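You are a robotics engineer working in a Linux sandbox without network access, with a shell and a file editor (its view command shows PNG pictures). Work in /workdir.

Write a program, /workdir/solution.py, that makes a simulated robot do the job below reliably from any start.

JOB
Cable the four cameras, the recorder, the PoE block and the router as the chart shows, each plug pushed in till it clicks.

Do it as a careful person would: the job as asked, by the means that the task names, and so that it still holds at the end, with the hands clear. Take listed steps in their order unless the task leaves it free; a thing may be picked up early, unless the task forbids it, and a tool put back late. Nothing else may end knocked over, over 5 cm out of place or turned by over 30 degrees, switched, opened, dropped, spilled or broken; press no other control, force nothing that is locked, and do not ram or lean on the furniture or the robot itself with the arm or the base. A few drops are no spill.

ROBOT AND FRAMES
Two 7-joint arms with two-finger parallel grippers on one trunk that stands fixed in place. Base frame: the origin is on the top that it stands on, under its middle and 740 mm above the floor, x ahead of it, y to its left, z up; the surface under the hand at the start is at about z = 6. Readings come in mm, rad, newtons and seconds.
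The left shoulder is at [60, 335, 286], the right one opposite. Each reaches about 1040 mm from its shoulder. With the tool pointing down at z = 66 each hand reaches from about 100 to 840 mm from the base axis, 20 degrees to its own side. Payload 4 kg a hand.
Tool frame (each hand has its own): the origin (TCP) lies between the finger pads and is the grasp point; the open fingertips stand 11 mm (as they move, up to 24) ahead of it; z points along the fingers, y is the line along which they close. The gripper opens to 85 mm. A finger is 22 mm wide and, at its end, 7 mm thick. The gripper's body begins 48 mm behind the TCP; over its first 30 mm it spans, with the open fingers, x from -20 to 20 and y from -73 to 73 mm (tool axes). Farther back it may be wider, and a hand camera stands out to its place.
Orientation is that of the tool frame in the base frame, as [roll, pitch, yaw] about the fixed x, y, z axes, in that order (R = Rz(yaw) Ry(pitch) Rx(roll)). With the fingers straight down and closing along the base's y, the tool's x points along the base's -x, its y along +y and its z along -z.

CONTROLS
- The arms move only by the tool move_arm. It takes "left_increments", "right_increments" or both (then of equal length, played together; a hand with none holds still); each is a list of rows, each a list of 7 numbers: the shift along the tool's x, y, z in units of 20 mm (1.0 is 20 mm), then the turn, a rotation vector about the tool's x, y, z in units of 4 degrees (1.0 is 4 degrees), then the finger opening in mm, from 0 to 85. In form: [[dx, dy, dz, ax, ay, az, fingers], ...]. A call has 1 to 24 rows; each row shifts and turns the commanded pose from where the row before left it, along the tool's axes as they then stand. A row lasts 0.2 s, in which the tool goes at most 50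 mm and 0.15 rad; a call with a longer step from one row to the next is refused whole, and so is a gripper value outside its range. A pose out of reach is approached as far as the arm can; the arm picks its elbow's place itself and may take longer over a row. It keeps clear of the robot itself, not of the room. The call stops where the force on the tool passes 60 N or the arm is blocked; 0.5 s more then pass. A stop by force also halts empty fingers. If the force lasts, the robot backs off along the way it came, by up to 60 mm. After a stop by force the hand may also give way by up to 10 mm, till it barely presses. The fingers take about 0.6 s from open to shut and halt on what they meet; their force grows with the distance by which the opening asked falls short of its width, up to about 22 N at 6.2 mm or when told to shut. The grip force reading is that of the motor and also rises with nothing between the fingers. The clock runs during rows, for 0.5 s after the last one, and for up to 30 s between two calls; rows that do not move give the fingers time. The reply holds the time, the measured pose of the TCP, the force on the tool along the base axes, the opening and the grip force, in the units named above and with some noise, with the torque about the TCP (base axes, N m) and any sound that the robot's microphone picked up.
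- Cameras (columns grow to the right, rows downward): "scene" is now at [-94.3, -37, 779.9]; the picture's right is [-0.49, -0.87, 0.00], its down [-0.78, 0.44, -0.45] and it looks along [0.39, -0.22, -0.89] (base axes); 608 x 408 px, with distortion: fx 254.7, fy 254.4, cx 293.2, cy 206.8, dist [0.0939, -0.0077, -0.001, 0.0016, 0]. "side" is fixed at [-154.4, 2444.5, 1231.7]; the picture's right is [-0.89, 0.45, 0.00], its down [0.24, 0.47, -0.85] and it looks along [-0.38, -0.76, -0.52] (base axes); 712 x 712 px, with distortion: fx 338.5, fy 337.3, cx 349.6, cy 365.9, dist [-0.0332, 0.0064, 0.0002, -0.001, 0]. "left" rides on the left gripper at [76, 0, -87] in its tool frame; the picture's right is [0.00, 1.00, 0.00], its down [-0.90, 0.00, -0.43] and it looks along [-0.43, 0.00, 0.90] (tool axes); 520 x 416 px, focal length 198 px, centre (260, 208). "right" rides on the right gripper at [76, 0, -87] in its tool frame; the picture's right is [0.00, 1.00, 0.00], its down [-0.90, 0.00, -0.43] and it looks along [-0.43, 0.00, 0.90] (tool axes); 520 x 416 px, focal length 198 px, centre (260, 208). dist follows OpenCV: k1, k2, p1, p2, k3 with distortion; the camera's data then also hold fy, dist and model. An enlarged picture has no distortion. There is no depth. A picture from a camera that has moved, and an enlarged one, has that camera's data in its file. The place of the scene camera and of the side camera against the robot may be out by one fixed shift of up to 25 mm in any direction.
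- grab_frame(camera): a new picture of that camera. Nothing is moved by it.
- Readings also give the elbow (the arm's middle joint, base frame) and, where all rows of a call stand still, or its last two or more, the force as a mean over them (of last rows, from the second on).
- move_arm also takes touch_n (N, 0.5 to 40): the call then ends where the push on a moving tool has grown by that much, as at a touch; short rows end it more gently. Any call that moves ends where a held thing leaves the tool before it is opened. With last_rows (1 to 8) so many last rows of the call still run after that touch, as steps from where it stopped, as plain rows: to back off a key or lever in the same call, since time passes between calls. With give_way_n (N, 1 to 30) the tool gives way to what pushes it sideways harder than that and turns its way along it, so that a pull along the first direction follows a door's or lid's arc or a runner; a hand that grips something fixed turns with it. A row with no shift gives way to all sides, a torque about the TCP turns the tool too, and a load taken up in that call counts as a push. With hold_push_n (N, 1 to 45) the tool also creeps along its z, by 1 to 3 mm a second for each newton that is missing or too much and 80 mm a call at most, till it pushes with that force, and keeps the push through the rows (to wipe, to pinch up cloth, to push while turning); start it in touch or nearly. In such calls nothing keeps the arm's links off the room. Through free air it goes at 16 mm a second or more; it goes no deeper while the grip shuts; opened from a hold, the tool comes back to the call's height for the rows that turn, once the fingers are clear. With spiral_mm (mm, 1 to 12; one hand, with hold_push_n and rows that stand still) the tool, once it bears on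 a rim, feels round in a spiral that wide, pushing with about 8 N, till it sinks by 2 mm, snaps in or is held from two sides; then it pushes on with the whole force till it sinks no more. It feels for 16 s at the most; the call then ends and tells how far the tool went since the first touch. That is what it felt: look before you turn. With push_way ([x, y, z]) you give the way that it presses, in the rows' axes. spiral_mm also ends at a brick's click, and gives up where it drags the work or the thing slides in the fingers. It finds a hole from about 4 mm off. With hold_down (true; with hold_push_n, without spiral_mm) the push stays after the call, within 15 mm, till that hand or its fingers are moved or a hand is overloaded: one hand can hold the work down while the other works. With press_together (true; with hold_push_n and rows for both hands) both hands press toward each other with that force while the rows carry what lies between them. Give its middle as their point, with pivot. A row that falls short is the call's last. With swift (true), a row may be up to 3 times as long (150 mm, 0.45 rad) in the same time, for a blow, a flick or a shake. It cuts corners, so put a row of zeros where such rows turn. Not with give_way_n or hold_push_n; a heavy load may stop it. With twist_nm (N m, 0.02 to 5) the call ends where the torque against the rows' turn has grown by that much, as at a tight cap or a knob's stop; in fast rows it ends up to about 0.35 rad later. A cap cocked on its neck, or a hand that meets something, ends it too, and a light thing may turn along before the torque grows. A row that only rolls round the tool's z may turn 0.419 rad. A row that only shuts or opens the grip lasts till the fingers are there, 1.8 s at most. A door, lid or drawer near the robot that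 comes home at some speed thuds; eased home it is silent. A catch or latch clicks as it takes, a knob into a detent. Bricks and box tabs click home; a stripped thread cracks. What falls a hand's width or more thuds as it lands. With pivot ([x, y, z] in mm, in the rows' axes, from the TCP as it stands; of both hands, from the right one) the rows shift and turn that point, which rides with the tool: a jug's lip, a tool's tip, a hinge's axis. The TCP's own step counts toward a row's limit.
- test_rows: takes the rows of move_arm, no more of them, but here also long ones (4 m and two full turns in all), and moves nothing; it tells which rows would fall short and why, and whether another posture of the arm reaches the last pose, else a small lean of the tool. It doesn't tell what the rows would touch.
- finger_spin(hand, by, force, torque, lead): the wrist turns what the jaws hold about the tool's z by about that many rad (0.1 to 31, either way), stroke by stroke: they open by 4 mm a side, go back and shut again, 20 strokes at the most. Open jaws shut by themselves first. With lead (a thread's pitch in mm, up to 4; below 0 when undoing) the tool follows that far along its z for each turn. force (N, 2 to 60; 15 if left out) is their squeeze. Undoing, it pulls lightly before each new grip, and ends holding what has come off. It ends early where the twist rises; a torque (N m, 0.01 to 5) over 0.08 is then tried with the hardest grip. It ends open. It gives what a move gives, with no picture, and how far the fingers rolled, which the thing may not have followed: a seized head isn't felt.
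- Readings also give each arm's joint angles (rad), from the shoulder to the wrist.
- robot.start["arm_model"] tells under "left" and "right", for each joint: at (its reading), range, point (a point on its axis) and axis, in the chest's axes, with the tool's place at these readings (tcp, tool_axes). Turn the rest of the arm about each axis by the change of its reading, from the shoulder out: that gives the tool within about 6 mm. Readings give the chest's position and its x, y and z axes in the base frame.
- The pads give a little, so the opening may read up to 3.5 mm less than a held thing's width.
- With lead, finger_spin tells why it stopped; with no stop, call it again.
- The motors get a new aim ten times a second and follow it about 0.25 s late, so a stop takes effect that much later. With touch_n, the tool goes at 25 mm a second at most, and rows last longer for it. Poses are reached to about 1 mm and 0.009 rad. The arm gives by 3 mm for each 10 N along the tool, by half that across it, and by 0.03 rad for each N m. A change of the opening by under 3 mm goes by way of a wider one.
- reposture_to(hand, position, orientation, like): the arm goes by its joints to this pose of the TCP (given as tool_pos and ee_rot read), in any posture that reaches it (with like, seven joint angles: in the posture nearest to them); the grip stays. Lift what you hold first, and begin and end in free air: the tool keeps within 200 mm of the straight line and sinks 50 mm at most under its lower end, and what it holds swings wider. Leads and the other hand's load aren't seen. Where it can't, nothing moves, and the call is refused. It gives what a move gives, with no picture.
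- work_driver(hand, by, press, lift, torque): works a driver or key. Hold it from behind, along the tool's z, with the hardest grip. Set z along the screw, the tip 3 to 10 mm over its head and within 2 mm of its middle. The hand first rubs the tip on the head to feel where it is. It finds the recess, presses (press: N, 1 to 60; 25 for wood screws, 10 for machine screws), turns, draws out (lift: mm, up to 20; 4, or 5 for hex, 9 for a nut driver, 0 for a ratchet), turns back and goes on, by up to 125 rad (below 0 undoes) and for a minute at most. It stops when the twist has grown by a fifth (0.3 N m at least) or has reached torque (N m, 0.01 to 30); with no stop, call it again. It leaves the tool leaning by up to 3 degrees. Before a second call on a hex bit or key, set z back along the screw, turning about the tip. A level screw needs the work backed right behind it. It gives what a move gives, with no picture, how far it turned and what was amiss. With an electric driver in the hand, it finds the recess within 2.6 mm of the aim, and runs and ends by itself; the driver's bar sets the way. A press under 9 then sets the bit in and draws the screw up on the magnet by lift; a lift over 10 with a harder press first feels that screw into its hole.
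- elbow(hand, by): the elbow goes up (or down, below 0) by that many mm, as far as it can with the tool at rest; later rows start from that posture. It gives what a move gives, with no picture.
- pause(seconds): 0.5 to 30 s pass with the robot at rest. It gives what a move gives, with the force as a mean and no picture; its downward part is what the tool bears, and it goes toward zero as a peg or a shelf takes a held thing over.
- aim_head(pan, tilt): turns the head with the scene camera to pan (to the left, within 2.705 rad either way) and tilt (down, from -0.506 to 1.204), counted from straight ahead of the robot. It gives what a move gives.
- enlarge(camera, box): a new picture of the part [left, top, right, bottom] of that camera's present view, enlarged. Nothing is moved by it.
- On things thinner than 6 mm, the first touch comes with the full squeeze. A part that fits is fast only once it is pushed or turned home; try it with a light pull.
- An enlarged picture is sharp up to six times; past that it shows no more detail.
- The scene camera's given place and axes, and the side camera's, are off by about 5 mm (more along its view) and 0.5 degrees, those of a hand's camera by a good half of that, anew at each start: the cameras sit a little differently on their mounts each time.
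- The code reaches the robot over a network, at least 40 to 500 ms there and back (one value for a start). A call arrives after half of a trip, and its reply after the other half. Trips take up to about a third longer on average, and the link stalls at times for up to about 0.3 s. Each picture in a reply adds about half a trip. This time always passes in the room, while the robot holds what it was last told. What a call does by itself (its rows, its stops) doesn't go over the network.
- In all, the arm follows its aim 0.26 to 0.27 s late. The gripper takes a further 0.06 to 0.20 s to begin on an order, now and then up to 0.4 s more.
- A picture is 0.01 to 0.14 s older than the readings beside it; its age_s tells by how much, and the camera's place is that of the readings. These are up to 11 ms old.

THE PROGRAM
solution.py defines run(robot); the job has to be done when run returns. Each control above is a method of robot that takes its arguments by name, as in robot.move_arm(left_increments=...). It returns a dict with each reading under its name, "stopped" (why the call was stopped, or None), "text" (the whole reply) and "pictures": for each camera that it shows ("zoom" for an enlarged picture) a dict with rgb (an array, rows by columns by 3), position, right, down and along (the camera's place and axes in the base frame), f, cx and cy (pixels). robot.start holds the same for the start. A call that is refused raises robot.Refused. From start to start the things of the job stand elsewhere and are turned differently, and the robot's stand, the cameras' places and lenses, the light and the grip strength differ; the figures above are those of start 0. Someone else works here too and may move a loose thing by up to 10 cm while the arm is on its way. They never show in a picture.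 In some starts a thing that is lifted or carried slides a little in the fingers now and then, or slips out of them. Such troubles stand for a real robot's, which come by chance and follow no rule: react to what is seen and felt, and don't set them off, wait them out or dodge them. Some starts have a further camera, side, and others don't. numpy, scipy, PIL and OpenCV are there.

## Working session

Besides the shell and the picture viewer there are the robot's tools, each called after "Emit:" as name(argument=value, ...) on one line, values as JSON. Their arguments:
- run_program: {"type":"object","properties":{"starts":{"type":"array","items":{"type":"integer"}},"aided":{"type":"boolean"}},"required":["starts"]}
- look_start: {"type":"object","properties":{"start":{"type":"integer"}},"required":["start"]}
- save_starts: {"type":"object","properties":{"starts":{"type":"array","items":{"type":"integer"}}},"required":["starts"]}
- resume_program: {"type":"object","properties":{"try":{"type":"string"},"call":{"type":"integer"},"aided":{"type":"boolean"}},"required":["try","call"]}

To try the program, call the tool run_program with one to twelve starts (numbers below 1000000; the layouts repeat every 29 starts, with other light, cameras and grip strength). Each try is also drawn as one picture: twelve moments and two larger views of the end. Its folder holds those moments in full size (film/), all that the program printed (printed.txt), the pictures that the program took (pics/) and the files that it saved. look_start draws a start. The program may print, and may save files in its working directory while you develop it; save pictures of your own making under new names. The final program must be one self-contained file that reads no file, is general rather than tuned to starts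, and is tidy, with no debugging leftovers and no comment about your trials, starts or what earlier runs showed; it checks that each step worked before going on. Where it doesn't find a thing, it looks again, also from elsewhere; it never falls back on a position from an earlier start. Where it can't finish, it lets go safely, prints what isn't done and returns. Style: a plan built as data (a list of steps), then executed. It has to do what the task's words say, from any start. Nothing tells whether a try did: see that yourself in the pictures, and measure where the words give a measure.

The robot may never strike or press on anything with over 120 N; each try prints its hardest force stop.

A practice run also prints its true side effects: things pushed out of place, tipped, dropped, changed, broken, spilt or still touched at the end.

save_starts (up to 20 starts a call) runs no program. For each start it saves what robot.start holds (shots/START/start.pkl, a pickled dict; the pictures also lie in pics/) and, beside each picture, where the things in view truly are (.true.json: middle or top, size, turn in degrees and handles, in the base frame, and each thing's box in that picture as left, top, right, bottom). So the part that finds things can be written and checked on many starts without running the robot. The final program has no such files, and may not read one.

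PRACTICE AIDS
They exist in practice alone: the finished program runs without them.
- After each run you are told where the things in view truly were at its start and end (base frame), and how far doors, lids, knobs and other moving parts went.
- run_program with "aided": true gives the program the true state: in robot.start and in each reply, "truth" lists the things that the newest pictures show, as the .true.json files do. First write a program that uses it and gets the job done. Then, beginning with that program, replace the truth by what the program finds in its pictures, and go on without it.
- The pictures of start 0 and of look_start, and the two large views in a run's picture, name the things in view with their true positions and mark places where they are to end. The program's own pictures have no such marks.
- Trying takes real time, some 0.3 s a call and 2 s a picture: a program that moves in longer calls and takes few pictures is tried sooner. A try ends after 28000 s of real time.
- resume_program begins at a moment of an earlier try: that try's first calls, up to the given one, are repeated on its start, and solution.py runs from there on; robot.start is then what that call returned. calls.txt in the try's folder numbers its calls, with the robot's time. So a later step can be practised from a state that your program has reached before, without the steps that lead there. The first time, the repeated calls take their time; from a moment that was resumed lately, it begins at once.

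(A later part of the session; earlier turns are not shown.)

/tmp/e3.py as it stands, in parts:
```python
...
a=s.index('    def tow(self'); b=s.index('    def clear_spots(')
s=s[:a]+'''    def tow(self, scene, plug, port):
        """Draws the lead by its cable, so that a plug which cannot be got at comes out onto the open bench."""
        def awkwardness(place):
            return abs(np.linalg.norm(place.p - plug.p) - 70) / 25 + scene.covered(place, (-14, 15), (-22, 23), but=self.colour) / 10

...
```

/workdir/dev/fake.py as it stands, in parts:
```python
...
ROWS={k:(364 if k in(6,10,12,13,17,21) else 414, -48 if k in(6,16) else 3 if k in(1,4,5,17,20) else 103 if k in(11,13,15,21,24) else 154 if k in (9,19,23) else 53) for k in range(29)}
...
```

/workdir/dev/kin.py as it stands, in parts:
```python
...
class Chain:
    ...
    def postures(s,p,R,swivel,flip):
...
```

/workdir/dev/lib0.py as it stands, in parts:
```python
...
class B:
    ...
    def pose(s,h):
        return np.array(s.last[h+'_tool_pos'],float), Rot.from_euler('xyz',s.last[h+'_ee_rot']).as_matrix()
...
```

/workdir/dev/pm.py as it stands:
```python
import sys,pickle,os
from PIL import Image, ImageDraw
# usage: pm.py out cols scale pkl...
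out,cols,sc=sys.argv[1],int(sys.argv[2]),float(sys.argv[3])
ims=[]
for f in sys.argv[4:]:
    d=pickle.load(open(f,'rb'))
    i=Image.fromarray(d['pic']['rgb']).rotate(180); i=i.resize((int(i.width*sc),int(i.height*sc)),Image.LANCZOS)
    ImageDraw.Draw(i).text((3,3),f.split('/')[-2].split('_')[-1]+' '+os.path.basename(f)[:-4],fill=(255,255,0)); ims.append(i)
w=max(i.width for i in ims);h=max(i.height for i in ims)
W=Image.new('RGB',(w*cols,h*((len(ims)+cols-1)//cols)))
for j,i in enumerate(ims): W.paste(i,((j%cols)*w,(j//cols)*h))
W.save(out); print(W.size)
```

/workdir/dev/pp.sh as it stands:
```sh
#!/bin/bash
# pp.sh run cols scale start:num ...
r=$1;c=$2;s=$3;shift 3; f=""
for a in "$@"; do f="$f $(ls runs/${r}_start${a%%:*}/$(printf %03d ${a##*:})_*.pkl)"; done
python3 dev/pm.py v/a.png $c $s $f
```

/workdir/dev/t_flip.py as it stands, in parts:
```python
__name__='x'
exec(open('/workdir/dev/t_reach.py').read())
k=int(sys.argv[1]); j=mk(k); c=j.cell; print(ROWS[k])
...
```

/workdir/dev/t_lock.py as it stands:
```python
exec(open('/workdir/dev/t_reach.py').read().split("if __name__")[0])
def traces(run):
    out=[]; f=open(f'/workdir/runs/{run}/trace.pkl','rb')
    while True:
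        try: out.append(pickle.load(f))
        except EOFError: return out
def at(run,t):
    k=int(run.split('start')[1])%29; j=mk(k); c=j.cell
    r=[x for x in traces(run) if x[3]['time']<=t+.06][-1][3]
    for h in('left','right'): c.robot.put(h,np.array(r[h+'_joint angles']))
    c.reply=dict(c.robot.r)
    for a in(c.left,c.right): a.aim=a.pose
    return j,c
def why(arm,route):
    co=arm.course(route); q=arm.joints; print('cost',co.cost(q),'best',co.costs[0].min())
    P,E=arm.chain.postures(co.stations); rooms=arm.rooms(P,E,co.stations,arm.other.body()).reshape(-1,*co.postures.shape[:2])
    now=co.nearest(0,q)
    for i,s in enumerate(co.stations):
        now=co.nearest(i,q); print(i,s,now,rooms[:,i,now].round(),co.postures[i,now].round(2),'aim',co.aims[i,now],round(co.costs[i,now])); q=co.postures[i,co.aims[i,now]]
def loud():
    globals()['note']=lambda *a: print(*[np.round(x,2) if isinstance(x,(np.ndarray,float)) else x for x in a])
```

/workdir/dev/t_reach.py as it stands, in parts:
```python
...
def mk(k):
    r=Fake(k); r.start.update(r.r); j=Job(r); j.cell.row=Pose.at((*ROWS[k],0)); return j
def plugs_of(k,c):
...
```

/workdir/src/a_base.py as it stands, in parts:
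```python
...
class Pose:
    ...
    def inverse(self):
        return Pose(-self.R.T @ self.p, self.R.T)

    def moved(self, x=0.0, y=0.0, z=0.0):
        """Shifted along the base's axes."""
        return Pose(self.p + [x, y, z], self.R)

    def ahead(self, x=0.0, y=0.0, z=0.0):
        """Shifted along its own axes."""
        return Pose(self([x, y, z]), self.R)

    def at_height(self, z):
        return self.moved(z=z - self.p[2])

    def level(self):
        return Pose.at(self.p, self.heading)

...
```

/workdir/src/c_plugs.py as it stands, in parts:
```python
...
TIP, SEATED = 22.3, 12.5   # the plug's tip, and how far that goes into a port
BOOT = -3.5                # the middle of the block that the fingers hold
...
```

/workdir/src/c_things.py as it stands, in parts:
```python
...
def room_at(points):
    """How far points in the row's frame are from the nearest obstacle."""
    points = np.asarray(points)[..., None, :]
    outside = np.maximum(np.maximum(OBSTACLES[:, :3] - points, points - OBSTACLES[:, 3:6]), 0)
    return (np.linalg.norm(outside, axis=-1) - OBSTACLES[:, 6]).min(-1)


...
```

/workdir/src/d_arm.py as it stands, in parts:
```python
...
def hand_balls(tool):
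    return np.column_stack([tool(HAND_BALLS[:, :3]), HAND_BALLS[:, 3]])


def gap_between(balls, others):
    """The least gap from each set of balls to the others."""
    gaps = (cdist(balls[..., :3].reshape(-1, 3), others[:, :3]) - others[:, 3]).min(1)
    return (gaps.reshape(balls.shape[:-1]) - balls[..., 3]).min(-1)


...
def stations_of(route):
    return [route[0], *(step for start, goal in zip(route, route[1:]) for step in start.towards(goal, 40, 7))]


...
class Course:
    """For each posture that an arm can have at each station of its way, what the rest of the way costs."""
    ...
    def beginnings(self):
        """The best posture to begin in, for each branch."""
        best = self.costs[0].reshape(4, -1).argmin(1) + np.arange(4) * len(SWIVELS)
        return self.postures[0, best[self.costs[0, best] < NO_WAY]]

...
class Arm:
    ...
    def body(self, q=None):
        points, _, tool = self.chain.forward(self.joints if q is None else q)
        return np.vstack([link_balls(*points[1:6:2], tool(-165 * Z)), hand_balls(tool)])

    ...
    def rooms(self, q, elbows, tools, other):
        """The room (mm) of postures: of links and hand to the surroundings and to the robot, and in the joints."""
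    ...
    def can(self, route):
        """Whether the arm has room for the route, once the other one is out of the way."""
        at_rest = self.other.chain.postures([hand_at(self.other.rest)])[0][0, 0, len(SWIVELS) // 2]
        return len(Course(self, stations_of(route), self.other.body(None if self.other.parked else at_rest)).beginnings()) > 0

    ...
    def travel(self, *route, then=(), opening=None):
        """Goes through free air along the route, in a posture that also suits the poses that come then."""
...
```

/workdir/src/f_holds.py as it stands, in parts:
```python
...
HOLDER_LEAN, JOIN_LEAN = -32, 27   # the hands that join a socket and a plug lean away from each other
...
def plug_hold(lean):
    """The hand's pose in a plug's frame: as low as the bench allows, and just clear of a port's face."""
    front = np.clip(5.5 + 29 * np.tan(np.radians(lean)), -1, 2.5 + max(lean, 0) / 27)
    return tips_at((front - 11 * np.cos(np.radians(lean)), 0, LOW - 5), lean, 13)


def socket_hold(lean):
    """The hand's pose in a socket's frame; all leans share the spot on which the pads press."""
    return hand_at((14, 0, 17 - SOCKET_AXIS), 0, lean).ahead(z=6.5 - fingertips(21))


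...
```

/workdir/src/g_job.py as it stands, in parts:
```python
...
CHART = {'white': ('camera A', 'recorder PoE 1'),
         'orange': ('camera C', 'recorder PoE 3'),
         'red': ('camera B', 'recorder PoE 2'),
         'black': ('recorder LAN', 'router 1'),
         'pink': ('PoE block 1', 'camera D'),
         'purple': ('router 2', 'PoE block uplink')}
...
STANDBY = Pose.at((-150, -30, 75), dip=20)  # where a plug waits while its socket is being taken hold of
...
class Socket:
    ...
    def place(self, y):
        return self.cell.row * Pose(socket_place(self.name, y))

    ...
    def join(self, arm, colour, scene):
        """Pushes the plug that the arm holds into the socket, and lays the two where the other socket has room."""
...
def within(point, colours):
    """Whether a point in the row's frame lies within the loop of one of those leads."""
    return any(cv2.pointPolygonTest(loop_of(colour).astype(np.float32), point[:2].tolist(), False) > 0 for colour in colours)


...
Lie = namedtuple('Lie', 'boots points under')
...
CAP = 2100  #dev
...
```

View /workdir/v/a.png

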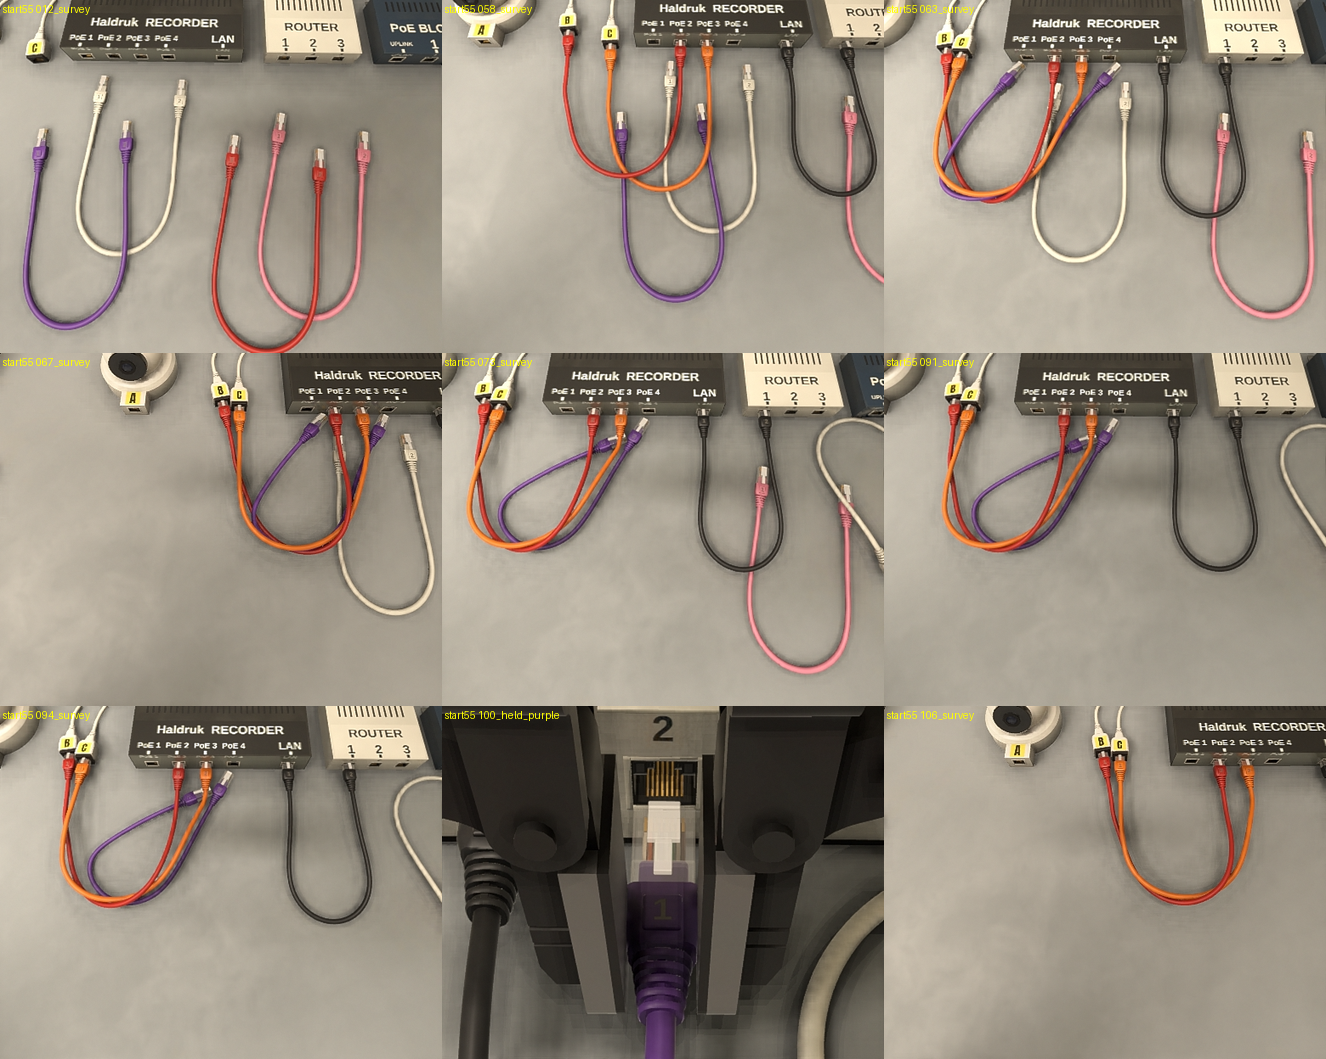

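```bash
cd /workdir; cat dev/t_reach.py | head -30; cat dev/t_lay.py | head -30; cat src/e_scene.py
```

```text
exec(open('/workdir/dev/fake.py').read())
for p in('f_holds','g_job'): exec(compile(open(f'/workdir/src/{p}.py').read(),p,'exec'))
def note(*a): pass
sys.path.insert(0,'/workdir/dev'); from lay import things
import time
rows=pickle.load(open('/workdir/dev/rows.pkl','rb'))
def mk(k):
    r=Fake(k); r.start.update(r.r); j=Job(r); j.cell.row=Pose.at((*ROWS[k],0)); return j
def plugs_of(k,c):
    T=things(k); pl=[T.get(f'{w} {c} patch plug') for w in('first','second')]
    if None in pl:
        t=T.get(f'{c} patch lead')
        if not t: return None
        P=np.array(t['corners'])[:,:2]; P=P[np.argsort(-P[:,0])]; f=P[:2]; b=P[2:4] if len(P)==4 else P[-2:]
        if len(P)==8: f=P[[0,2]]; b=P[[4,6]]
        d=f.mean(0)-b.mean(0); h=np.degrees(np.arctan2(d[1],d[0])); ps=[Pose.at((*p,5),h).ahead(45) for p in f]
    else: ps=[Pose.at((*p['centre'][:2],5),wrapped(2*(pl[0]['yaw']+90))/2) for p in pl]
    return sorted(ps,key=lambda p:-p.p[1])
if __name__=='__main__':
  for k in map(int,sys.argv[1:]):
    j=mk(k); c=j.cell; out=[]; t=time.time()
    for col,lead in j.leads.items():
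        ps=plugs_of(k,col)
        if not ps: continue
        s=col[:3]+':'
        for plug,port in zip(ps,lead.ports):
            if not lead.is_due(port): s+=' -'; continue
            tr=lead.trip_to(plug,port,c.port(port).ahead(-TIP-20).at_height(45))
            if tr: s+=f' {tr.arm.name[0]}{tr.lean}'
            else:
exec(open('/workdir/dev/off.py').read())
sys.path.insert(0,'/workdir/dev'); from lay import things,COL
try: rows=pickle.load(open('/workdir/dev/rows.pkl','rb'))
except Exception:
    rows=[]
    for i in range(29):
        s=pickle.load(open(f'/workdir/shots/{i}/start.pkl','rb'))
        rows.append(find_row([View(s['pictures'][h],85) for h in('left','right')]).p)
    pickle.dump(rows,open('/workdir/dev/rows.pkl','wb'))
S=0.38
def px(p): return (int((340-p[1])*S),int((20-p[0])*S))
ims=[]
ends=dict(white=(204,0,135),red=(100,-32,165),orange=(60,-64,165),black=(-160,-232,175),purple=(-264,-366,170),pink=(-404,-530,165))
for s in range(29):
    T=things(s); r=np.round(rows[s]); im=np.full((int(400*S),int(990*S),3),150,np.uint8)
    for c,(l,rr,d) in ends.items():
        a=np.linspace(0,np.pi,40); P=np.column_stack([-d*np.sqrt(np.abs(np.sin(a))),rr+(l-rr)*np.cos(a/2)**2])
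        cv2.polylines(im,[np.array([px(p) for p in P])],False,(120,120,120),1)
    for c in COL:
        pl=[T.get(f'{w} {c} patch plug') for w in('first','second')]
        if None in pl:
            t=T.get(f'{c} patch lead')
            if t: cv2.polylines(im,[np.array([px(np.array(p)-r) for p in t['corners']])],True,COL[c],1)
            continue
        a,b=[np.array(p['centre'])-r for p in pl]; h=np.radians(pl[0]['yaw']+90); d=np.array([np.cos(h),np.sin(h),0])
        u=np.linspace(0,np.pi,12); m=(a+b)/2-d*128
        P=[a]+[m+(a-b)/2*np.cos(t)-d*46*np.sin(t) for t in u]+[b]
        cv2.polylines(im,[np.array([px(p) for p in P])],False,COL[c],1,cv2.LINE_AA)
        for p in (a,b): cv2.line(im,px(p-d*12),px(p+d*20),COL[c],4)
    for y in (335,-335): cv2.circle(im,px((60-r[0],y-r[1])),int(48*S),(60,60,60),1)


# ---------------------------------------------------------------- what lies on the bench

PLAIN = 0.4   # a lower score may not be a plug at all


class Scene:
    """The leads that one view from above shows within a rectangle."""

    def __init__(self, view, row, low, high, grain):
        self.view, self.row, self.plan, self.unions = view, row, Plan(low, high, 5.0, grain), {}
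        spots = row.inverse()(self.plan.points)
        self.open = (room_at(spots + 20 * Z) > 2) & (spots[..., 1] > -622) & (spots[..., 1] < 345) & view.shows(self.plan.points)
        self.masks = {name: mask & self.open for name, mask in lead_masks(view, self.plan).items()}
        self.plain = (spots[..., 0] < -3) | (spots[..., 1] < -200)   # elsewhere lie white cables, dark sockets and labels
        for colour in ('white', 'black'):
            self.masks[colour] &= self.plain
        shaded = self.room(but='black', edges=False) < 8   # the deep shadow beside a lead looks like the black one
        cores = self.without_specks(self.masks['black'] & ~shaded)
        self.masks['black'] = ndimage.binary_dilation(cores, iterations=round(12 / grain), mask=self.masks['black'])

    def taken(self, colours):
        """Where one of those leads lies."""
        colours, size = frozenset(colours), max(2, round(2 / self.plan.grain))
        if colours not in self.unions:
            self.unions[colours] = ndimage.binary_opening(np.any([self.masks[colour] for colour in colours], 0), np.ones((size, size)))
        return self.unions[colours]

    def without_specks(self, mask):
        patches, _ = ndimage.label(mask, np.ones((3, 3)))
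        return mask & (np.bincount(patches.ravel())[patches] * self.plan.grain ** 2 > 150)

    def lead(self, colour):
        return self.without_specks(self.taken([colour]))

    def room(self, but, edges=True):
        """How far each spot is from the other leads, and from the edges of the open bench."""
        return ndimage.distance_transform_edt(~self.taken(set(COLOURS) - {but}) & (self.open | (not edges))) * self.plan.grain

    def covered(self, pose, x, y, but=None):
        """How many square mm of a rectangle about the pose lie on leads."""
        return self.plan.value(self.taken(set(COLOURS) - {but}), pose(grid(x, y))).sum()

    def is_crossed(self, plug, colour, start):
        """Whether another lead passes a plug from that x on; its clear nose may itself look like a lead, so that is left out."""
        return self.covered(plug, (start, 33), (-13, 14), but=colour) - self.covered(plug, (0, 25), (-8, 9), but=colour) > 15

    def plugs(self, colour):
        """(score, pose) for each plug of that colour that isn't in a port, the plainest first."""
        found = find_plugs(self.view, self.plan, self.masks[colour], colour)
        return [(score, plug) for score, plug in found if not self.in_port(plug)]

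    def in_port(self, plug):
        for port in PORTS.values():
            boot = plug.inverse()(self.view.cast(self.row(port - (TIP - SEATED - BOOT) * X), 5)) - BOOT * X
            if -12 < boot[0] < 16 and abs(boot[1]) < 8 and abs(wrapped(plug.heading - self.row.heading)) < 20:
                return True
        bench = np.median(self.view.sample(self.view.logs(), self.plan.points[::10, ::10]), (0, 1))
        label = plug.at_height(SOCKET_AXIS + LABEL[2])(grid((15, 27), (-6, 7)))
        return yellow(self.view.sample(self.view.logs(), label[None]) - bench).mean() > 0.25

    def is_empty(self, port, colour):
        """Whether the port is in view, and no plug of that colour stands out of it."""
        spots = self.view.cast(port.ahead(-21, 0, 3).p, 5) + grid((-7, 8), (-3, 4))
        return self.plan.value(self.open, spots).min() > 0.5 and self.plan.value(self.masks[colour], spots).mean() < 0.1

    def offset(self, colour, plug):
        """How far to the plug's left the bulk of its lead lies."""
        points = self.plan.points[self.lead(colour)]
        return plug.inverse()(points)[:, 1].sum() / max(1, len(points))

    def cable_ends(self, colour):
        """Poses at the ends of what shows of a lead, facing outwards."""
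        points, ends = self.plan.points[self.lead(colour) & self.plain][::5], []
        outwards = [point - points[np.linalg.norm(points - point, axis=1) < 45].mean(0) for point in points]
        for point, out in sorted(zip(points, outwards), key=lambda entry: -np.linalg.norm(entry[1])):
            if np.linalg.norm(out) > 14 and all(np.linalg.norm(point - end.p) > 35 for end in ends):
                ends.append(Pose.at(point, np.degrees(np.arctan2(out[1], out[0]))))
        return ends

    def cable_places(self, colour):
        """Poses all over what shows of a lead, each with x along its cable."""
        points = self.plan.points[self.lead(colour) & self.plain]
        for point in points[::60]:
            near = points[np.linalg.norm(points - point, axis=1) < 14]
            way = np.linalg.svd(near - near.mean(0), full_matrices=False)[2][0]
            yield Pose.at(near.mean(0), np.degrees(np.arctan2(way[1], way[0])))

    def lying_on(self, colour):
        """For each other lead, how many square mm of it lie in the breaks of this one."""
        size = round(12 / self.plan.grain)
        own, bridged = self.lead(colour).astype(np.uint8), np.zeros_like(self.open)
        for heading in range(0, 180, 15):
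            reach = np.round(size * turn(Z, heading)[:2, 0]).astype(int)
            line = cv2.line(np.zeros((2 * size + 1,) * 2, np.uint8), (size - reach).tolist(), (size + reach).tolist(), 1)
            bridged |= cv2.morphologyEx(own, cv2.MORPH_CLOSE, line) > 0
        return {other: (bridged & self.lead(other)).sum() * self.plan.grain ** 2 for other in COLOURS if other != colour}

    def trace(self, colour, plug):
        """Poses along the cable behind a plug, 5 mm apart and facing the plug."""
        middle = ndimage.gaussian_filter(self.masks[colour].astype(np.float32), 2 / self.plan.grain)
        poses = [plug.level().ahead(-22)]
        while len(poses) < 24:
            ways = [poses[-1] * Pose.at((0, 0, 0), bend) for bend in (0, -4, 4, -8, 8, -13, 13, -19, 19)]
            scores = [self.plan.value(middle, way(np.outer([-4, -7, -10, -14, -18], X))).mean() for way in ways]
            if max(scores) < 0.2:
                break
            poses.append(ways[np.argmax(scores)].ahead(-5))
        return poses[1:]
```

```bash
cd /workdir; for d in runs/03[0-2]_start*; do grep -a -B1 "TROUBLE a cable was caught" $d/log.txt | grep -a stopped | sed "s|^|${d#runs/} |; s/stopped//; s/a touch.*</</; s/you.*</</" | cut -c1-200; done; grep -a -B12 -A3 "passed its limit" runs/032_start52/log.txt | cut -c1-170
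```

```text
030_start2  325.3     right force on changed by as much as was asked; commanded pose now lies on row's line, as far along as got <368.1 139.4 33.3 | 179.2 35.4 179.7> [-0.2, -1.2, 2.9]
031_start29  993.9     right force on changed by as much as was asked; commanded pose now lies on row's line, as far along as got <367.0 158.3 35.9 | -179.9 27.6 -179.9> [0.8, -0.6, 1.8]
031_start29 1078.5     right force on changed by as much as was asked; commanded pose now lies on row's line, as far along as got <372.1 157.1 36.1 | 179.9 24.4 178.7> [0.7, 0.5, 3.4]
031_start47  764.9     right force on changed by as much as was asked; commanded pose now lies on row's line, as far along as got <363.2 -116.4 341.5 | 166.5 0.6 -179.7> [1.1, 0.1, 0.4]
032_start43 1870.7     right force on changed by as much as was asked; commanded pose now lies on row's line, as far along as got <357.3 -281.3 41.2 | -140.7 -0.0 179.7> [-1.4, 5.9, -1.2]
032_start46  354.1     left force on changed by as much as was asked; commanded pose now lies on row's line, as far along as got <426.1 98.0 84.5 | -174.1 11.9 -173.1> [4.7, 1.0, -3.7]
032_start46 1058.7     left force on changed by as much as was asked; commanded pose now lies on row's line, as far along as got <499.5 117.2 54.7 | -163.0 7.1 -134.7> [0.9, -0.3, -1.8]
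032_start55  769.6     right force on changed by as much as was asked; commanded pose now lies on row's line, as far along as got <382.9 84.7 223.6 | -173.3 0.3 -179.8> [1.3, -2.2, -7.4]
032_start55  927.0     right force on changed by as much as was asked; commanded pose now lies on row's line, as far along as got <372.6 55.5 40.7 | -179.9 0.7 179.9> [-0.3, -0.8, 2.0]
 956.3 ADVANCE white ['camera A'] call 381
 956.3    travel left <329.8 255.1 290.1 | 180.0 -0.0 180.0> cost 3.01
 960.6    steered left [-0.59, 0.3, -1.18, 1.96, 0.31, 1.08, 2.42] [0.01, -0.0, 0.01, -0.0, -0.0, 0.0, 0.0]
 962.1    steered left [-0.68, 0.44, -1.42, 1.96, 0.48, 1.15, 2.21] [0.0, 0.0, -0.0, -0.0, 0.0, 0.0, -0.0]
 963.5 #69 survey
 963.5 plugs white [(0.74, <-90.8 45.9 4.9 | 12.7 -0.0 0.0>)]
 963.5 pick 4.57 camera A <-90.8 45.9 4.9 | 12.7 -0.0 0.0> boot ('left', 0)
 963.5    travel left <377.8 211.1 128.0 | -167.3 -0.0 180.0> cost 2.56
 968.5 #70 above_white
 971.3 #71 behind_white
 971.3 inspect white <-90.7 45.8 4.7 | 12.3 -1.2 -2.1> 0.79 0.61 0.69
 971.3 entry 6.659999847412109 28 0
 977.9    stopped left force on passed its limit at 60 N ; commanded pose is now measured one <315.5 196.9 24.6 | -167.3 -0.0 180.0> [0.1, 0.9, -0.3]
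 977.9 take left 6.2 [-0.36, -0.23, -0.38] [0.1, 0.9, -0.3] 1.5
 977.9 TROUBLE the fingers did not shut on the thing as they should
 985.7 ADVANCE white ['camera A'] call 395
```

```bash
cd /workdir; cat > dev/t_cover.py <<'E'
exec(open('/workdir/dev/t_reach.py').read().split("if __name__")[0])
import collections
def U(a,b):
    d=(a.R[:,0]+b.R[:,0]); d/=np.linalg.norm(d); m=(a.p+b.p)/2-d*128; u=np.linspace(0,np.pi,30)
    arc=np.array([m+(a.p-b.p)/2*np.cos(t)-d*46*np.sin(t) for t in u])
    return np.vstack([np.linspace(a(20*X),arc[0],30),arc,np.linspace(arc[-1],b(20*X),30)])
def lies_of(k):
    out={}
    for c in CHART:
        ps=plugs_of(k,c)
        if ps:
            ps=[p.moved(-ROWS[k][0],-ROWS[k][1]) for p in ps]
            out[c]=Lie([p(BOOT*X)[:2] for p in ps],U(*ps)[:,:2],collections.defaultdict(float))
    return out
if __name__=='__main__':
  S=collections.defaultdict(list); S2=collections.defaultdict(list)
  for d in sorted(sum((glob.glob(f'/workdir/runs/{r}_start*') for r in sys.argv[1:]),[])):
    n=int(d.split('start')[1]); L=lies_of(n%29); ev=[l.split() for l in open(d+'/log.txt',errors='ignore') if re.search('ADVANCE|SEATED|TROUBLE|RELAY|TOW|CAP',l)]
    seated=collections.Counter(); done=set()
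    for i,e in enumerate(ev):
        if e[1]=='SEATED': seated[e[2]]+=1
        if e[1]=='ADVANCE' and (e[2],seated[e[2]]) not in done and i+1<len(ev):
            c=e[2]; done.add((c,seated[c])); ok=ev[i+1][1]=='SEATED'; tag=f'{d[-12:].split("/")[-1].replace("_start",":")} {c} {" ".join(ev[i+1][1:5])}'
            over=[o for o in seated if seated[o]==2]
            if seated[c]==0 and c in L:
                cov=sorted(sum(within(b,[o]) for o in over) for b in L[c].boots)
                S[tuple(cov)].append(None if ok else tag)
            elif seated[c]==1: S2[c].append(None if ok else tag)
  for T in (S,S2):
    for k,v in sorted(T.items()): print(k,len(v),[x for x in v if x])
E
python3 dev/t_cover.py 030 031 032 | sed 's/TROUBLE //g'; python3 dev/t_lay.py >/dev/null; tail -5 dev/t_lay.py
```

```text
(0, 0) 126 ['031:29 orange RELAY right 13 15.0', '031:45 white something lay in', '031:45 pink something lay in', '032:48 orange the orange plug', '032:48 red the right arm', '032:53 red the red plug']
(0, 1) 72 ['030:13 pink RELAY right 13 -12.0', '030:14 pink the pink plug', '030:17 pink no hand reaches', '030:21 black the black plug', '030:27 white the left hand', '030:7 red RELAY right 13 0.0', '031:30 red RELAY right 13 0.0', '031:39 pink something lay in', '031:47 purple a cable was', '032:42 pink RELAY right 13 -12.0', '032:43 purple something lay in', '032:43 pink RELAY right 13 -25.0', '032:53 black RELAY right 13 0.0', '032:68 pink something lay in']
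(0, 2) 9 ['032:55 white a cable was']
(1, 1) 3 []
(1, 2) 1 ['032:55 purple a cable was']
black 36 ['032:43 black the fingers did']
orange 36 ['030:13 orange the socket of', '030:17 orange the right arm', '030:19 orange the orange plug', '030:2 orange a cable was', '030:23 orange the hand could', '031:29 orange the right hand', '031:37 orange the left hand', '031:45 orange something lay in', '032:42 orange the left hand', '032:46 orange the cable of']
pink 34 ['030:23 pink CAP']
purple 36 []
red 36 ['030:17 red the socket of', '030:9 red the red plug', '031:29 red a cable was', '031:45 red the right hand', '032:43 red the hand has', '032:46 red a cable was', '032:48 red the socket of']
white 36 ['031:29 white something lay in', '032:46 white something lay in', '032:52 white the fingers did', '032:55 white the fingers did']
        for p in (a,b): cv2.line(im,px(p-d*12),px(p+d*20),COL[c],4)
    for y in (335,-335): cv2.circle(im,px((60-r[0],y-r[1])),int(48*S),(60,60,60),1)
    cv2.circle(im,px((-r[0],-r[1])),int(45*S),(60,60,60),1)
    cv2.putText(im,f'{s} {r[0]:.0f},{r[1]:.0f}',(2,12),0,0.4,(255,255,0)); im[-1]=0; im[:,-1]=0; ims.append(im)
sheet(ims,4)
```

View /workdir/v/a.png

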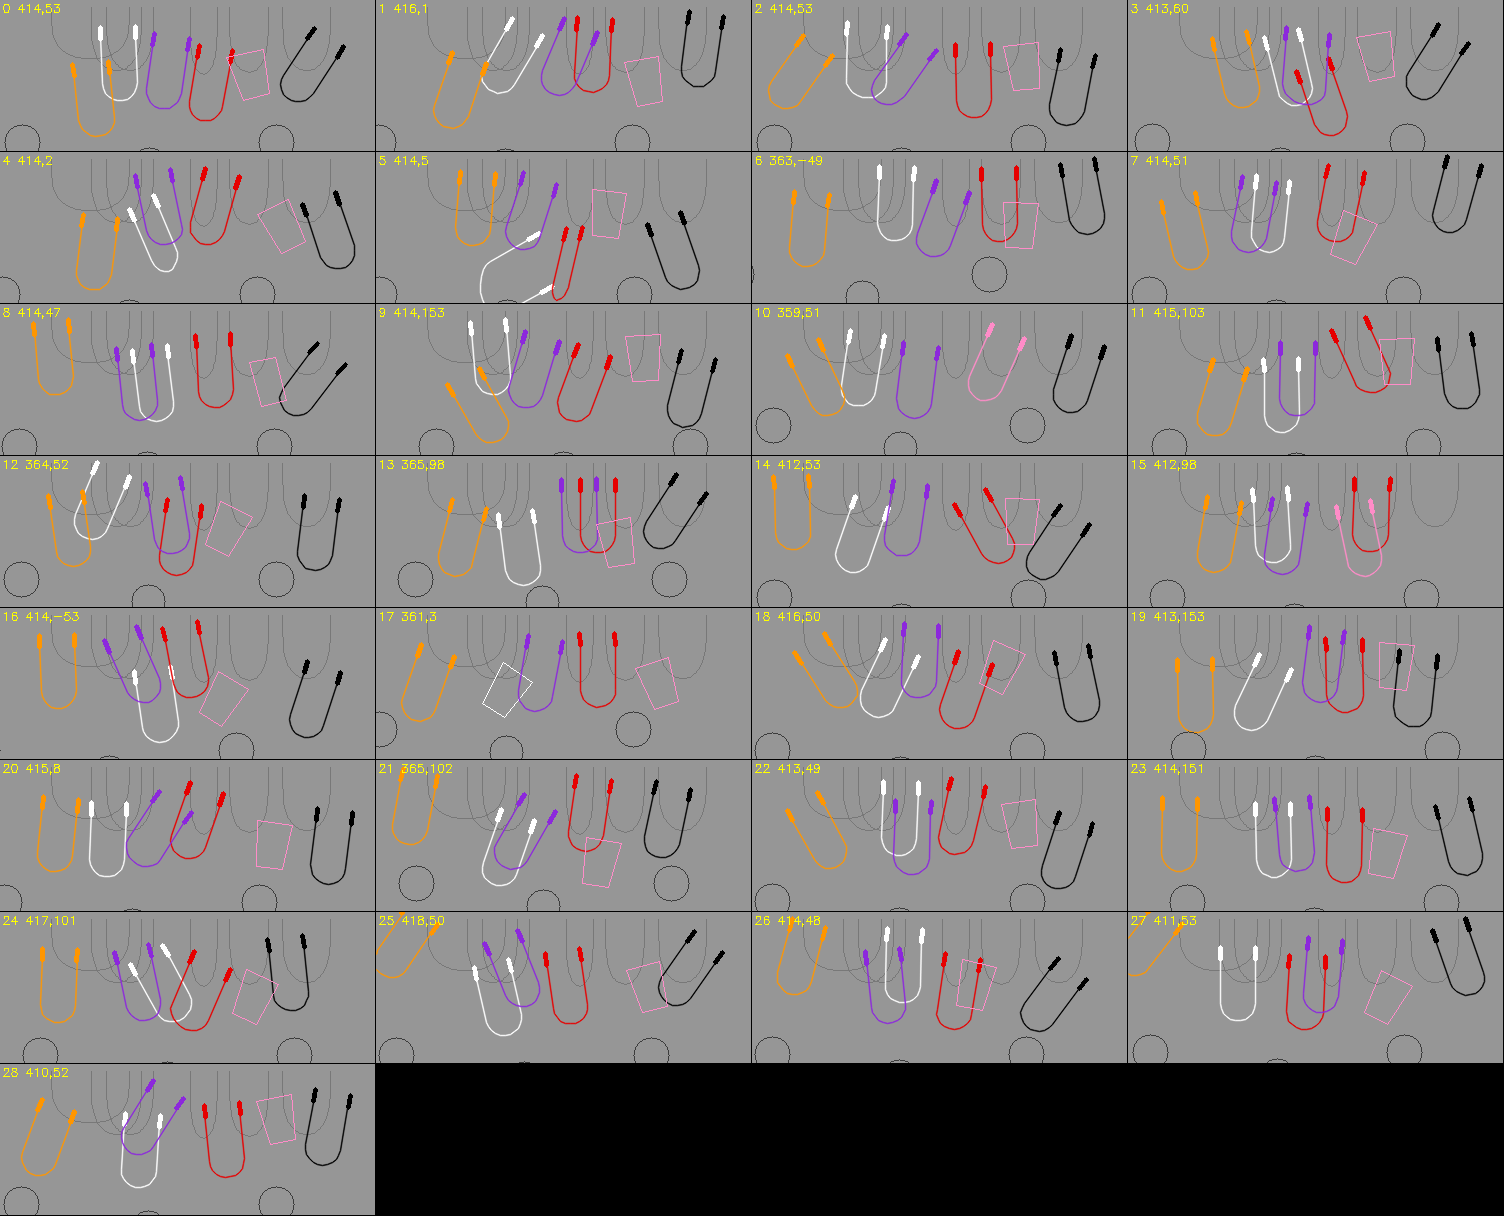

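```bash
cd /workdir; for d in runs/03[0-2]_start*; do grep -aq PULLED $d/log.txt && { echo -n "${d#runs/}: "; awk '/ raised/{f=1} f&&/stopped/{print} /PULLED/{f=0}' $d/log.txt | sed 's/stopped.*got//; s/|[^>]*>//; s/^ *//' | tr '\n' ';'; echo; }; done; grep -a stopped runs/032_start46/log.txt | awk '$1>370 && $1<460' | sed 's/stopped.*got//'; dev/pp.sh 032 4 0.6 33:27 33:28 42:33 42:34 48:31 48:32 52:26 52:27 2>&1 | tail -1; for s in 33 42 48 52; do ls runs/032_start$s | grep "raised\|parted" | tr '\n' ' '; done; for s in 13 14 17 23; do ls runs/030_start$s | grep "raised\|parted" | tr '\n' ' '; done
```

```text
030_start13: 
030_start14: 
030_start17: 338.3     <431.3 72.0 81.3  [1.2, 1.0, 0.5];
030_start23: 
030_start4: 
032_start33: 
032_start42: 308.7    stopped left held thing left tool; commanded pose is now measured one <405.4 165.5 73.1  [0.8, 1.6, -0.3];
032_start43: 
032_start46: 305.9     <435.1 74.2 81.1  [10.6, 3.9, -4.0];309.7     <428.9 76.7 70.1  [3.7, 2.8, -1.5];313.8     <417.6 75.8 64.5  [3.9, 2.2, -0.9];
032_start48: 
032_start52: 
 378.1     <433.0 110.5 62.1 | -159.9 8.6 -148.7> [-1.2, -3.1, 2.3]
 383.6     <409.8 94.8 44.4 | -160.0 8.5 -148.5> [-0.2, 0.0, 1.8]
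 410.4     <434.0 102.8 52.2 | -155.8 8.6 -146.0> [-1.1, -3.2, 2.8]
 416.2     <411.0 90.0 44.2 | -156.5 8.5 -145.9> [-0.4, 0.9, 2.8]
 444.6     <441.9 106.7 56.7 | -159.8 8.8 -150.8> [-0.1, -1.4, 0.7]
 449.5     <479.2 113.9 56.1 | -159.8 8.8 -151.4> [-0.3, -2.4, 3.4]
 457.3     <417.6 92.3 43.3 | -159.6 8.7 -150.6> [0.2, -0.2, 1.4]
(1248, 498)
026_raised.pkl 027_parted.pkl 026_raised.pkl 031_raised.pkl 032_parted.pkl 032_raised.pkl 033_parted.pkl 027_raised.pkl 028_parted.pkl 026_raised.pkl 027_parted.pkl 027_raised.pkl 028_parted.pkl 031_raised.pkl 032_parted.pkl 027_raised.pkl 028_parted.pkl 
```

```bash
cd /workdir; cat > /tmp/a.py <<'E'
exec(open('/workdir/dev/t_lock.py').read())
for t in (349.7,378.1,383.6,410.4,416.2,444.6,449.5,1058.7):
    r=[x for x in traces('032_start46') if x[3]['time']<=t+.06 and (x[3]['stopped'] or t<350)][-1][3]
    j,c=at('032_start46',r['time']); b=c.left.body(); R=c.row.inverse()
    g=room_at(R(b[:,:3]))-b[:,3]; o=np.argsort(g)[:4]
    print(round(r['time'],1),R*c.left.pose,r['left_contact_force'],r['left_ft_torque'],[(int(i),round(g[i]),R(b[i,:3]).round().tolist()) for i in o],round(float(gap_between(b,c.right.body()))))
E
python3 /tmp/a.py
```

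```text
349.7 <74.1 76.2 35.0 | -152.4 8.5 -147.5> [0.5, -0.4, 2.5] [0.0, -0.07, 0.02] [(26, 10, [74.0, 80.0, 21.0]), (27, 21, [81.0, 64.0, 32.0]), (22, 22, [42.0, 129.0, 61.0]), (24, 26, [60.0, 100.0, 41.0])] 121
378.1 <69.6 108.2 61.6 | -159.7 8.6 -148.8> [-1.2, -3.1, 2.3] [0.23, 0.04, 0.12] [(22, -2, [45.0, 164.0, 89.0]), (24, 22, [59.0, 134.0, 68.0]), (26, 37, [70.0, 112.0, 48.0]), (21, 46, [32.0, 163.0, 167.0])] 133
383.6 <46.4 92.3 44.4 | -159.9 8.5 -148.5> [-0.2, 0.0, 1.8] [-0.03, -0.01, -0.01] [(22, 16, [22.0, 148.0, 71.0]), (26, 20, [47.0, 96.0, 31.0]), (27, 30, [52.0, 80.0, 41.0]), (24, 36, [36.0, 118.0, 51.0])] 111
410.4 <69.6 99.6 52.3 | -155.9 8.5 -146.1> [-1.1, -3.2, 2.8] [0.28, 0.09, 0.22] [(22, 1, [41.0, 155.0, 76.0]), (26, 28, [70.0, 103.0, 39.0]), (24, 31, [57.0, 125.0, 58.0]), (27, 39, [76.0, 87.0, 50.0])] 127
416.2 <46.8 87.1 44.7 | -156.5 8.5 -145.8> [-0.4, 0.9, 2.8] [-0.03, 0.04, 0.0] [(26, 20, [48.0, 90.0, 31.0]), (22, 21, [19.0, 143.0, 69.0]), (27, 31, [53.0, 75.0, 42.0]), (24, 35, [35.0, 112.0, 50.0])] 106
444.6 <77.9 103.6 56.9 | -159.7 8.8 -150.8> [-0.1, -1.4, 0.7] [0.11, 0.04, 0.05] [(22, -2, [53.0, 158.0, 86.0]), (24, 27, [67.0, 129.0, 65.0]), (26, 32, [78.0, 108.0, 43.0]), (27, 42, [83.0, 91.0, 53.0])] 136
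449.5 <115.4 110.8 56.3 | -159.8 8.8 -151.4> [-0.3, -2.4, 3.4] [0.23, 0.12, 0.14] [(22, -2, [91.0, 165.0, 86.0]), (24, 30, [105.0, 136.0, 64.0]), (26, 32, [116.0, 115.0, 43.0]), (21, 41, [79.0, 161.0, 165.0])] 171
1058.7 <135.1 114.6 54.0 | -163.1 7.1 -134.8> [0.9, -0.3, -1.8] [-0.14, -0.11, -0.21] [(22, 1, [115.0, 177.0, 66.0]), (21, 15, [99.0, 196.0, 141.0]), (18, 18, [38.0, 149.0, 106.0]), (11, 22, [46.0, 317.0, 270.0])] 205
```

```bash
cd /workdir; f=""; for a in 032:33:26 032:33:27 032:42:26 032:42:31 032:42:32 032:48:32 032:48:33 032:52:27 032:52:28 030:13:26 030:13:27 030:14:27 030:14:28 030:17:31 030:17:32; do IFS=: read r s n <<< $a; f="$f $(ls runs/${r}_start$s/$(printf %03d $n)_*.pkl)"; done; python3 dev/pm.py v/a.png 5 0.5 $f
```

```text
(1300, 624)
```

View /workdir/v/a.png

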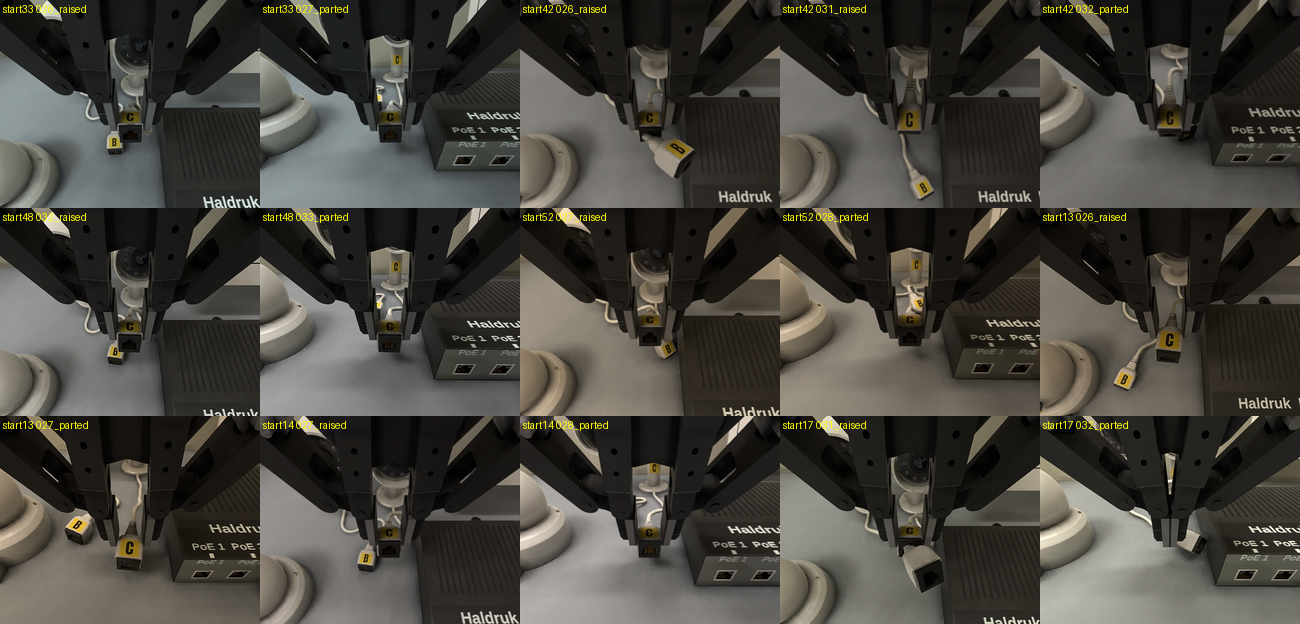

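```bash
cd /workdir
cat > /tmp/a.py <<'E'
exec(open('/workdir/dev/t_lock.py').read())
run,t=sys.argv[1],float(sys.argv[2])
j,c=at(run,t); arm=c.left; so=c.sockets['camera B']; R=c.row.inverse(); print(R*arm.pose,R*c.right.pose,arm.joints)
for side in (1,-1):
 for lean in (10,28):
  hold=socket_hold(lean)
  for y in (55,85,115):
    out=[]
    for back in (20,65,110):
      for hd in (-35,0,35):
        goal=so.place(y).moved(x=back,z=20)*Pose.at((0,0,0),side*hd,0,-side*58); h=goal*hold
        b=hand_balls(h)[:6]; g=(room_at(R(b[:,:3]))-b[:,3])
        P,E=arm.chain.postures([h]); rooms=arm.rooms(P,E,[h],c.right.body()).reshape(6,-1)
        near=np.linalg.norm(P.reshape(-1,7)-arm.joints,axis=1)<3.5
        i=np.where(near,rooms[[0,2,3,4,5]].min(0),-999).argmax()
        out.append(f'{g.min():4.0f}/{g.argmin()} {rooms[[0,2,3,4,5],i].min():4.0f}/{[0,2,3,4,5][rooms[[0,2,3,4,5],i].argmin()]}')
    print(side,lean,y,' |'.join(out))
E
python3 /tmp/a.py 032_start46 1046.2
```

```text
<28.6 79.5 65.2 | -165.8 10.5 -179.8> <-158.4 -29.2 101.9 | 180.0 7.1 180.0> [ 1.34  0.7   0.86  2.08  2.4  -0.56 -0.26]
1 10 55   -1/0    8/0 | -11/3    1/0 |  16/4  -30/4 | -26/1  -11/0 | -19/3  -10/0 |   9/1  -17/4 | -41/3  -15/0 |   4/3    4/0 |  -2/3   -3/4
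1 10 85  -15/3    0/0 | -16/4  -11/0 |  16/4  -36/4 | -37/0    0/0 | -25/3  -26/0 |  -2/4  -22/4 | -13/1    0/0 | -12/0  -26/0 | -17/3   -8/4
1 10 115  -32/4  -30/0 | -24/4  -15/0 |   1/4  -39/4 | -26/0  -30/0 | -45/4  -46/0 | -16/4  -24/4 |  -9/0  -30/0 | -26/0  -46/0 | -39/4  -10/4
1 28 55  -26/3  -20/0 |  12/1  -14/4 |  13/4  -23/4 |  -9/3   -4/0 | -12/3   -3/0 |  13/4  -15/4 | -22/1   -2/0 | -18/3  -20/0 |   2/0   -6/4
1 28 85  -32/3  -32/0 |   1/4  -17/4 |  13/4  -33/4 | -20/3  -32/0 | -22/4   -4/4 |  13/4  -23/4 | -42/0  -32/0 | -33/3  -15/0 |   2/4  -13/4
1 28 115  -44/4  -46/0 | -14/4  -18/4 |  13/4  -56/2 | -19/4  -46/0 | -43/4   -5/4 |   1/4  -30/4 | -44/0  -46/0 | -27/3   -2/0 | -25/4  -19/4
-1 10 55  -22/5  -19/0 | -22/5  -12/2 | -15/5  -25/2 | -22/5  -46/0 | -22/5  -48/2 | -22/5    2/2 | -40/3  -52/0 | -22/5  -68/2 | -22/5   19/2
-1 10 85  -22/5  -11/2 | -22/5   -5/2 |  -7/5  -31/2 | -22/5  -46/0 | -22/5  -33/2 | -22/5   -7/2 | -32/3  -52/0 | -22/5  -66/2 | -22/5   20/2
-1 10 115   -2/5  -12/4 | -19/5  -14/2 |   5/5  -43/2 | -13/1  -46/0 | -19/5  -27/2 |  -4/5  -25/2 | -30/1  -52/0 | -19/5  -57/2 |  -4/5    6/2
-1 28 55  -22/5  -67/2 | -22/5  -35/2 |  -1/5  -59/2 | -22/5  -43/2 | -22/5  -11/2 | -22/5  -55/2 | -13/1  -16/4 | -22/5   -9/4 | -22/5  -38/2
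-1 28 85  -22/5  -57/2 | -22/5    6/2 |   8/5  -57/2 | -22/5  -56/2 | -22/5   18/2 | -16/5  -54/2 | -20/5  -26/2 | -22/5   17/2 | -16/5  -47/2
-1 28 115   -9/5  -48/2 | -12/5    1/2 |  13/5  -70/2 |  -9/5  -61/2 | -12/5   29/2 |  13/5  -56/2 |  -9/5  -38/2 | -12/5   30/0 |  13/5  -40/2
```

```bash
cd /workdir; cat > /tmp/a.py <<'E'
exec(open('/workdir/dev/t_lock.py').read())
from multiprocessing import Pool
def one(k):
  j=mk(k); c=j.cell; arm=c.left; so=c.sockets['camera B']; R=c.row.inverse(); out=[]
  c.right.travel(c.right.pose.at_height(300), c.row*STANDBY.at_height(200)*plug_hold(JOIN_LEAN), c.row*STANDBY*plug_hold(JOIN_LEAN))
  for side in (1,-1):
    s=''
    start=c.row*Pose.at((35,87-27*side,8.6),10*side)
    for lean in (0,20):
      hold=socket_hold(lean); s+=f' l{lean}:'
      for hd in (10,25,40,55,70):
       for z in (14,30):
        goal=so.place(87-25*side).moved(x=25,z=z)*Pose.at((0,0,0),side*hd,0,-side*56); h=goal*hold
        way=[(start*hold).ahead(z=-60),start*hold,start.moved(z=32)*hold,goal.level().moved(z=25)*hold,h.moved(z=25),h]
        b=hand_balls(h)[:6]; g=(room_at(R(b[:,:3]))-b[:,3]).min()
        ok=g>5 and arm.can(way); ok2=ok and len(Course(arm,stations_of(way),c.right.body()).beginnings())>0
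        s+='.' if g<=5 else 'B' if ok2 else 'p' if ok else '-'
       s+=' '
    out.append(s)
  return k,np.round(ROWS[k]),*out
for r in Pool(2).imap(one,[4,13,14,17,19,23,6,16]): print(*r,flush=True)
E
time python3 /tmp/a.py
```

```text
4 [414   3]  l0:.. .B -- -- --  l20:-- -- -- -- pp   l0:.. .. .. pp pp  l20:.. .. pp pp -- 
13 [364 103]  l0:.. .- -- -- --  l20:-- -- -- -- --   l0:.. .. .. pp --  l20:.. .. -- -- -- 
14 [414  53]  l0:.. .B -- -- --  l20:-- -- -- -- --   l0:.. .. .. pp pp  l20:.. .. pp -- -- 
17 [364   3]  l0:.. .- -- -- --  l20:-- -- -- -- pp   l0:.. .. .. pp pp  l20:.. .. pp pp -- 
19 [414 154]  l0:.. .B -- -- --  l20:BB -- -- -- --   l0:.. .. .. pp --  l20:.. .. -- -- -- 
23 [414 154]  l0:.. .B -- -- --  l20:BB -- -- -- --   l0:.. .. .. pp --  l20:.. .. -- -- -- 
6 [364 -48]  l0:.. .- -- -- --  l20:-- -- -- -- pp   l0:.. .. .. pp pp  l20:.. .. pp pp -- 
16 [414 -48]  l0:.. .B -- -- --  l20:pp -- -- BB pp   l0:.. .. .. pp pp  l20:.. .. pp pp BB 
real	0m4.703s
user	0m8.160s
sys	0m0.644s
```

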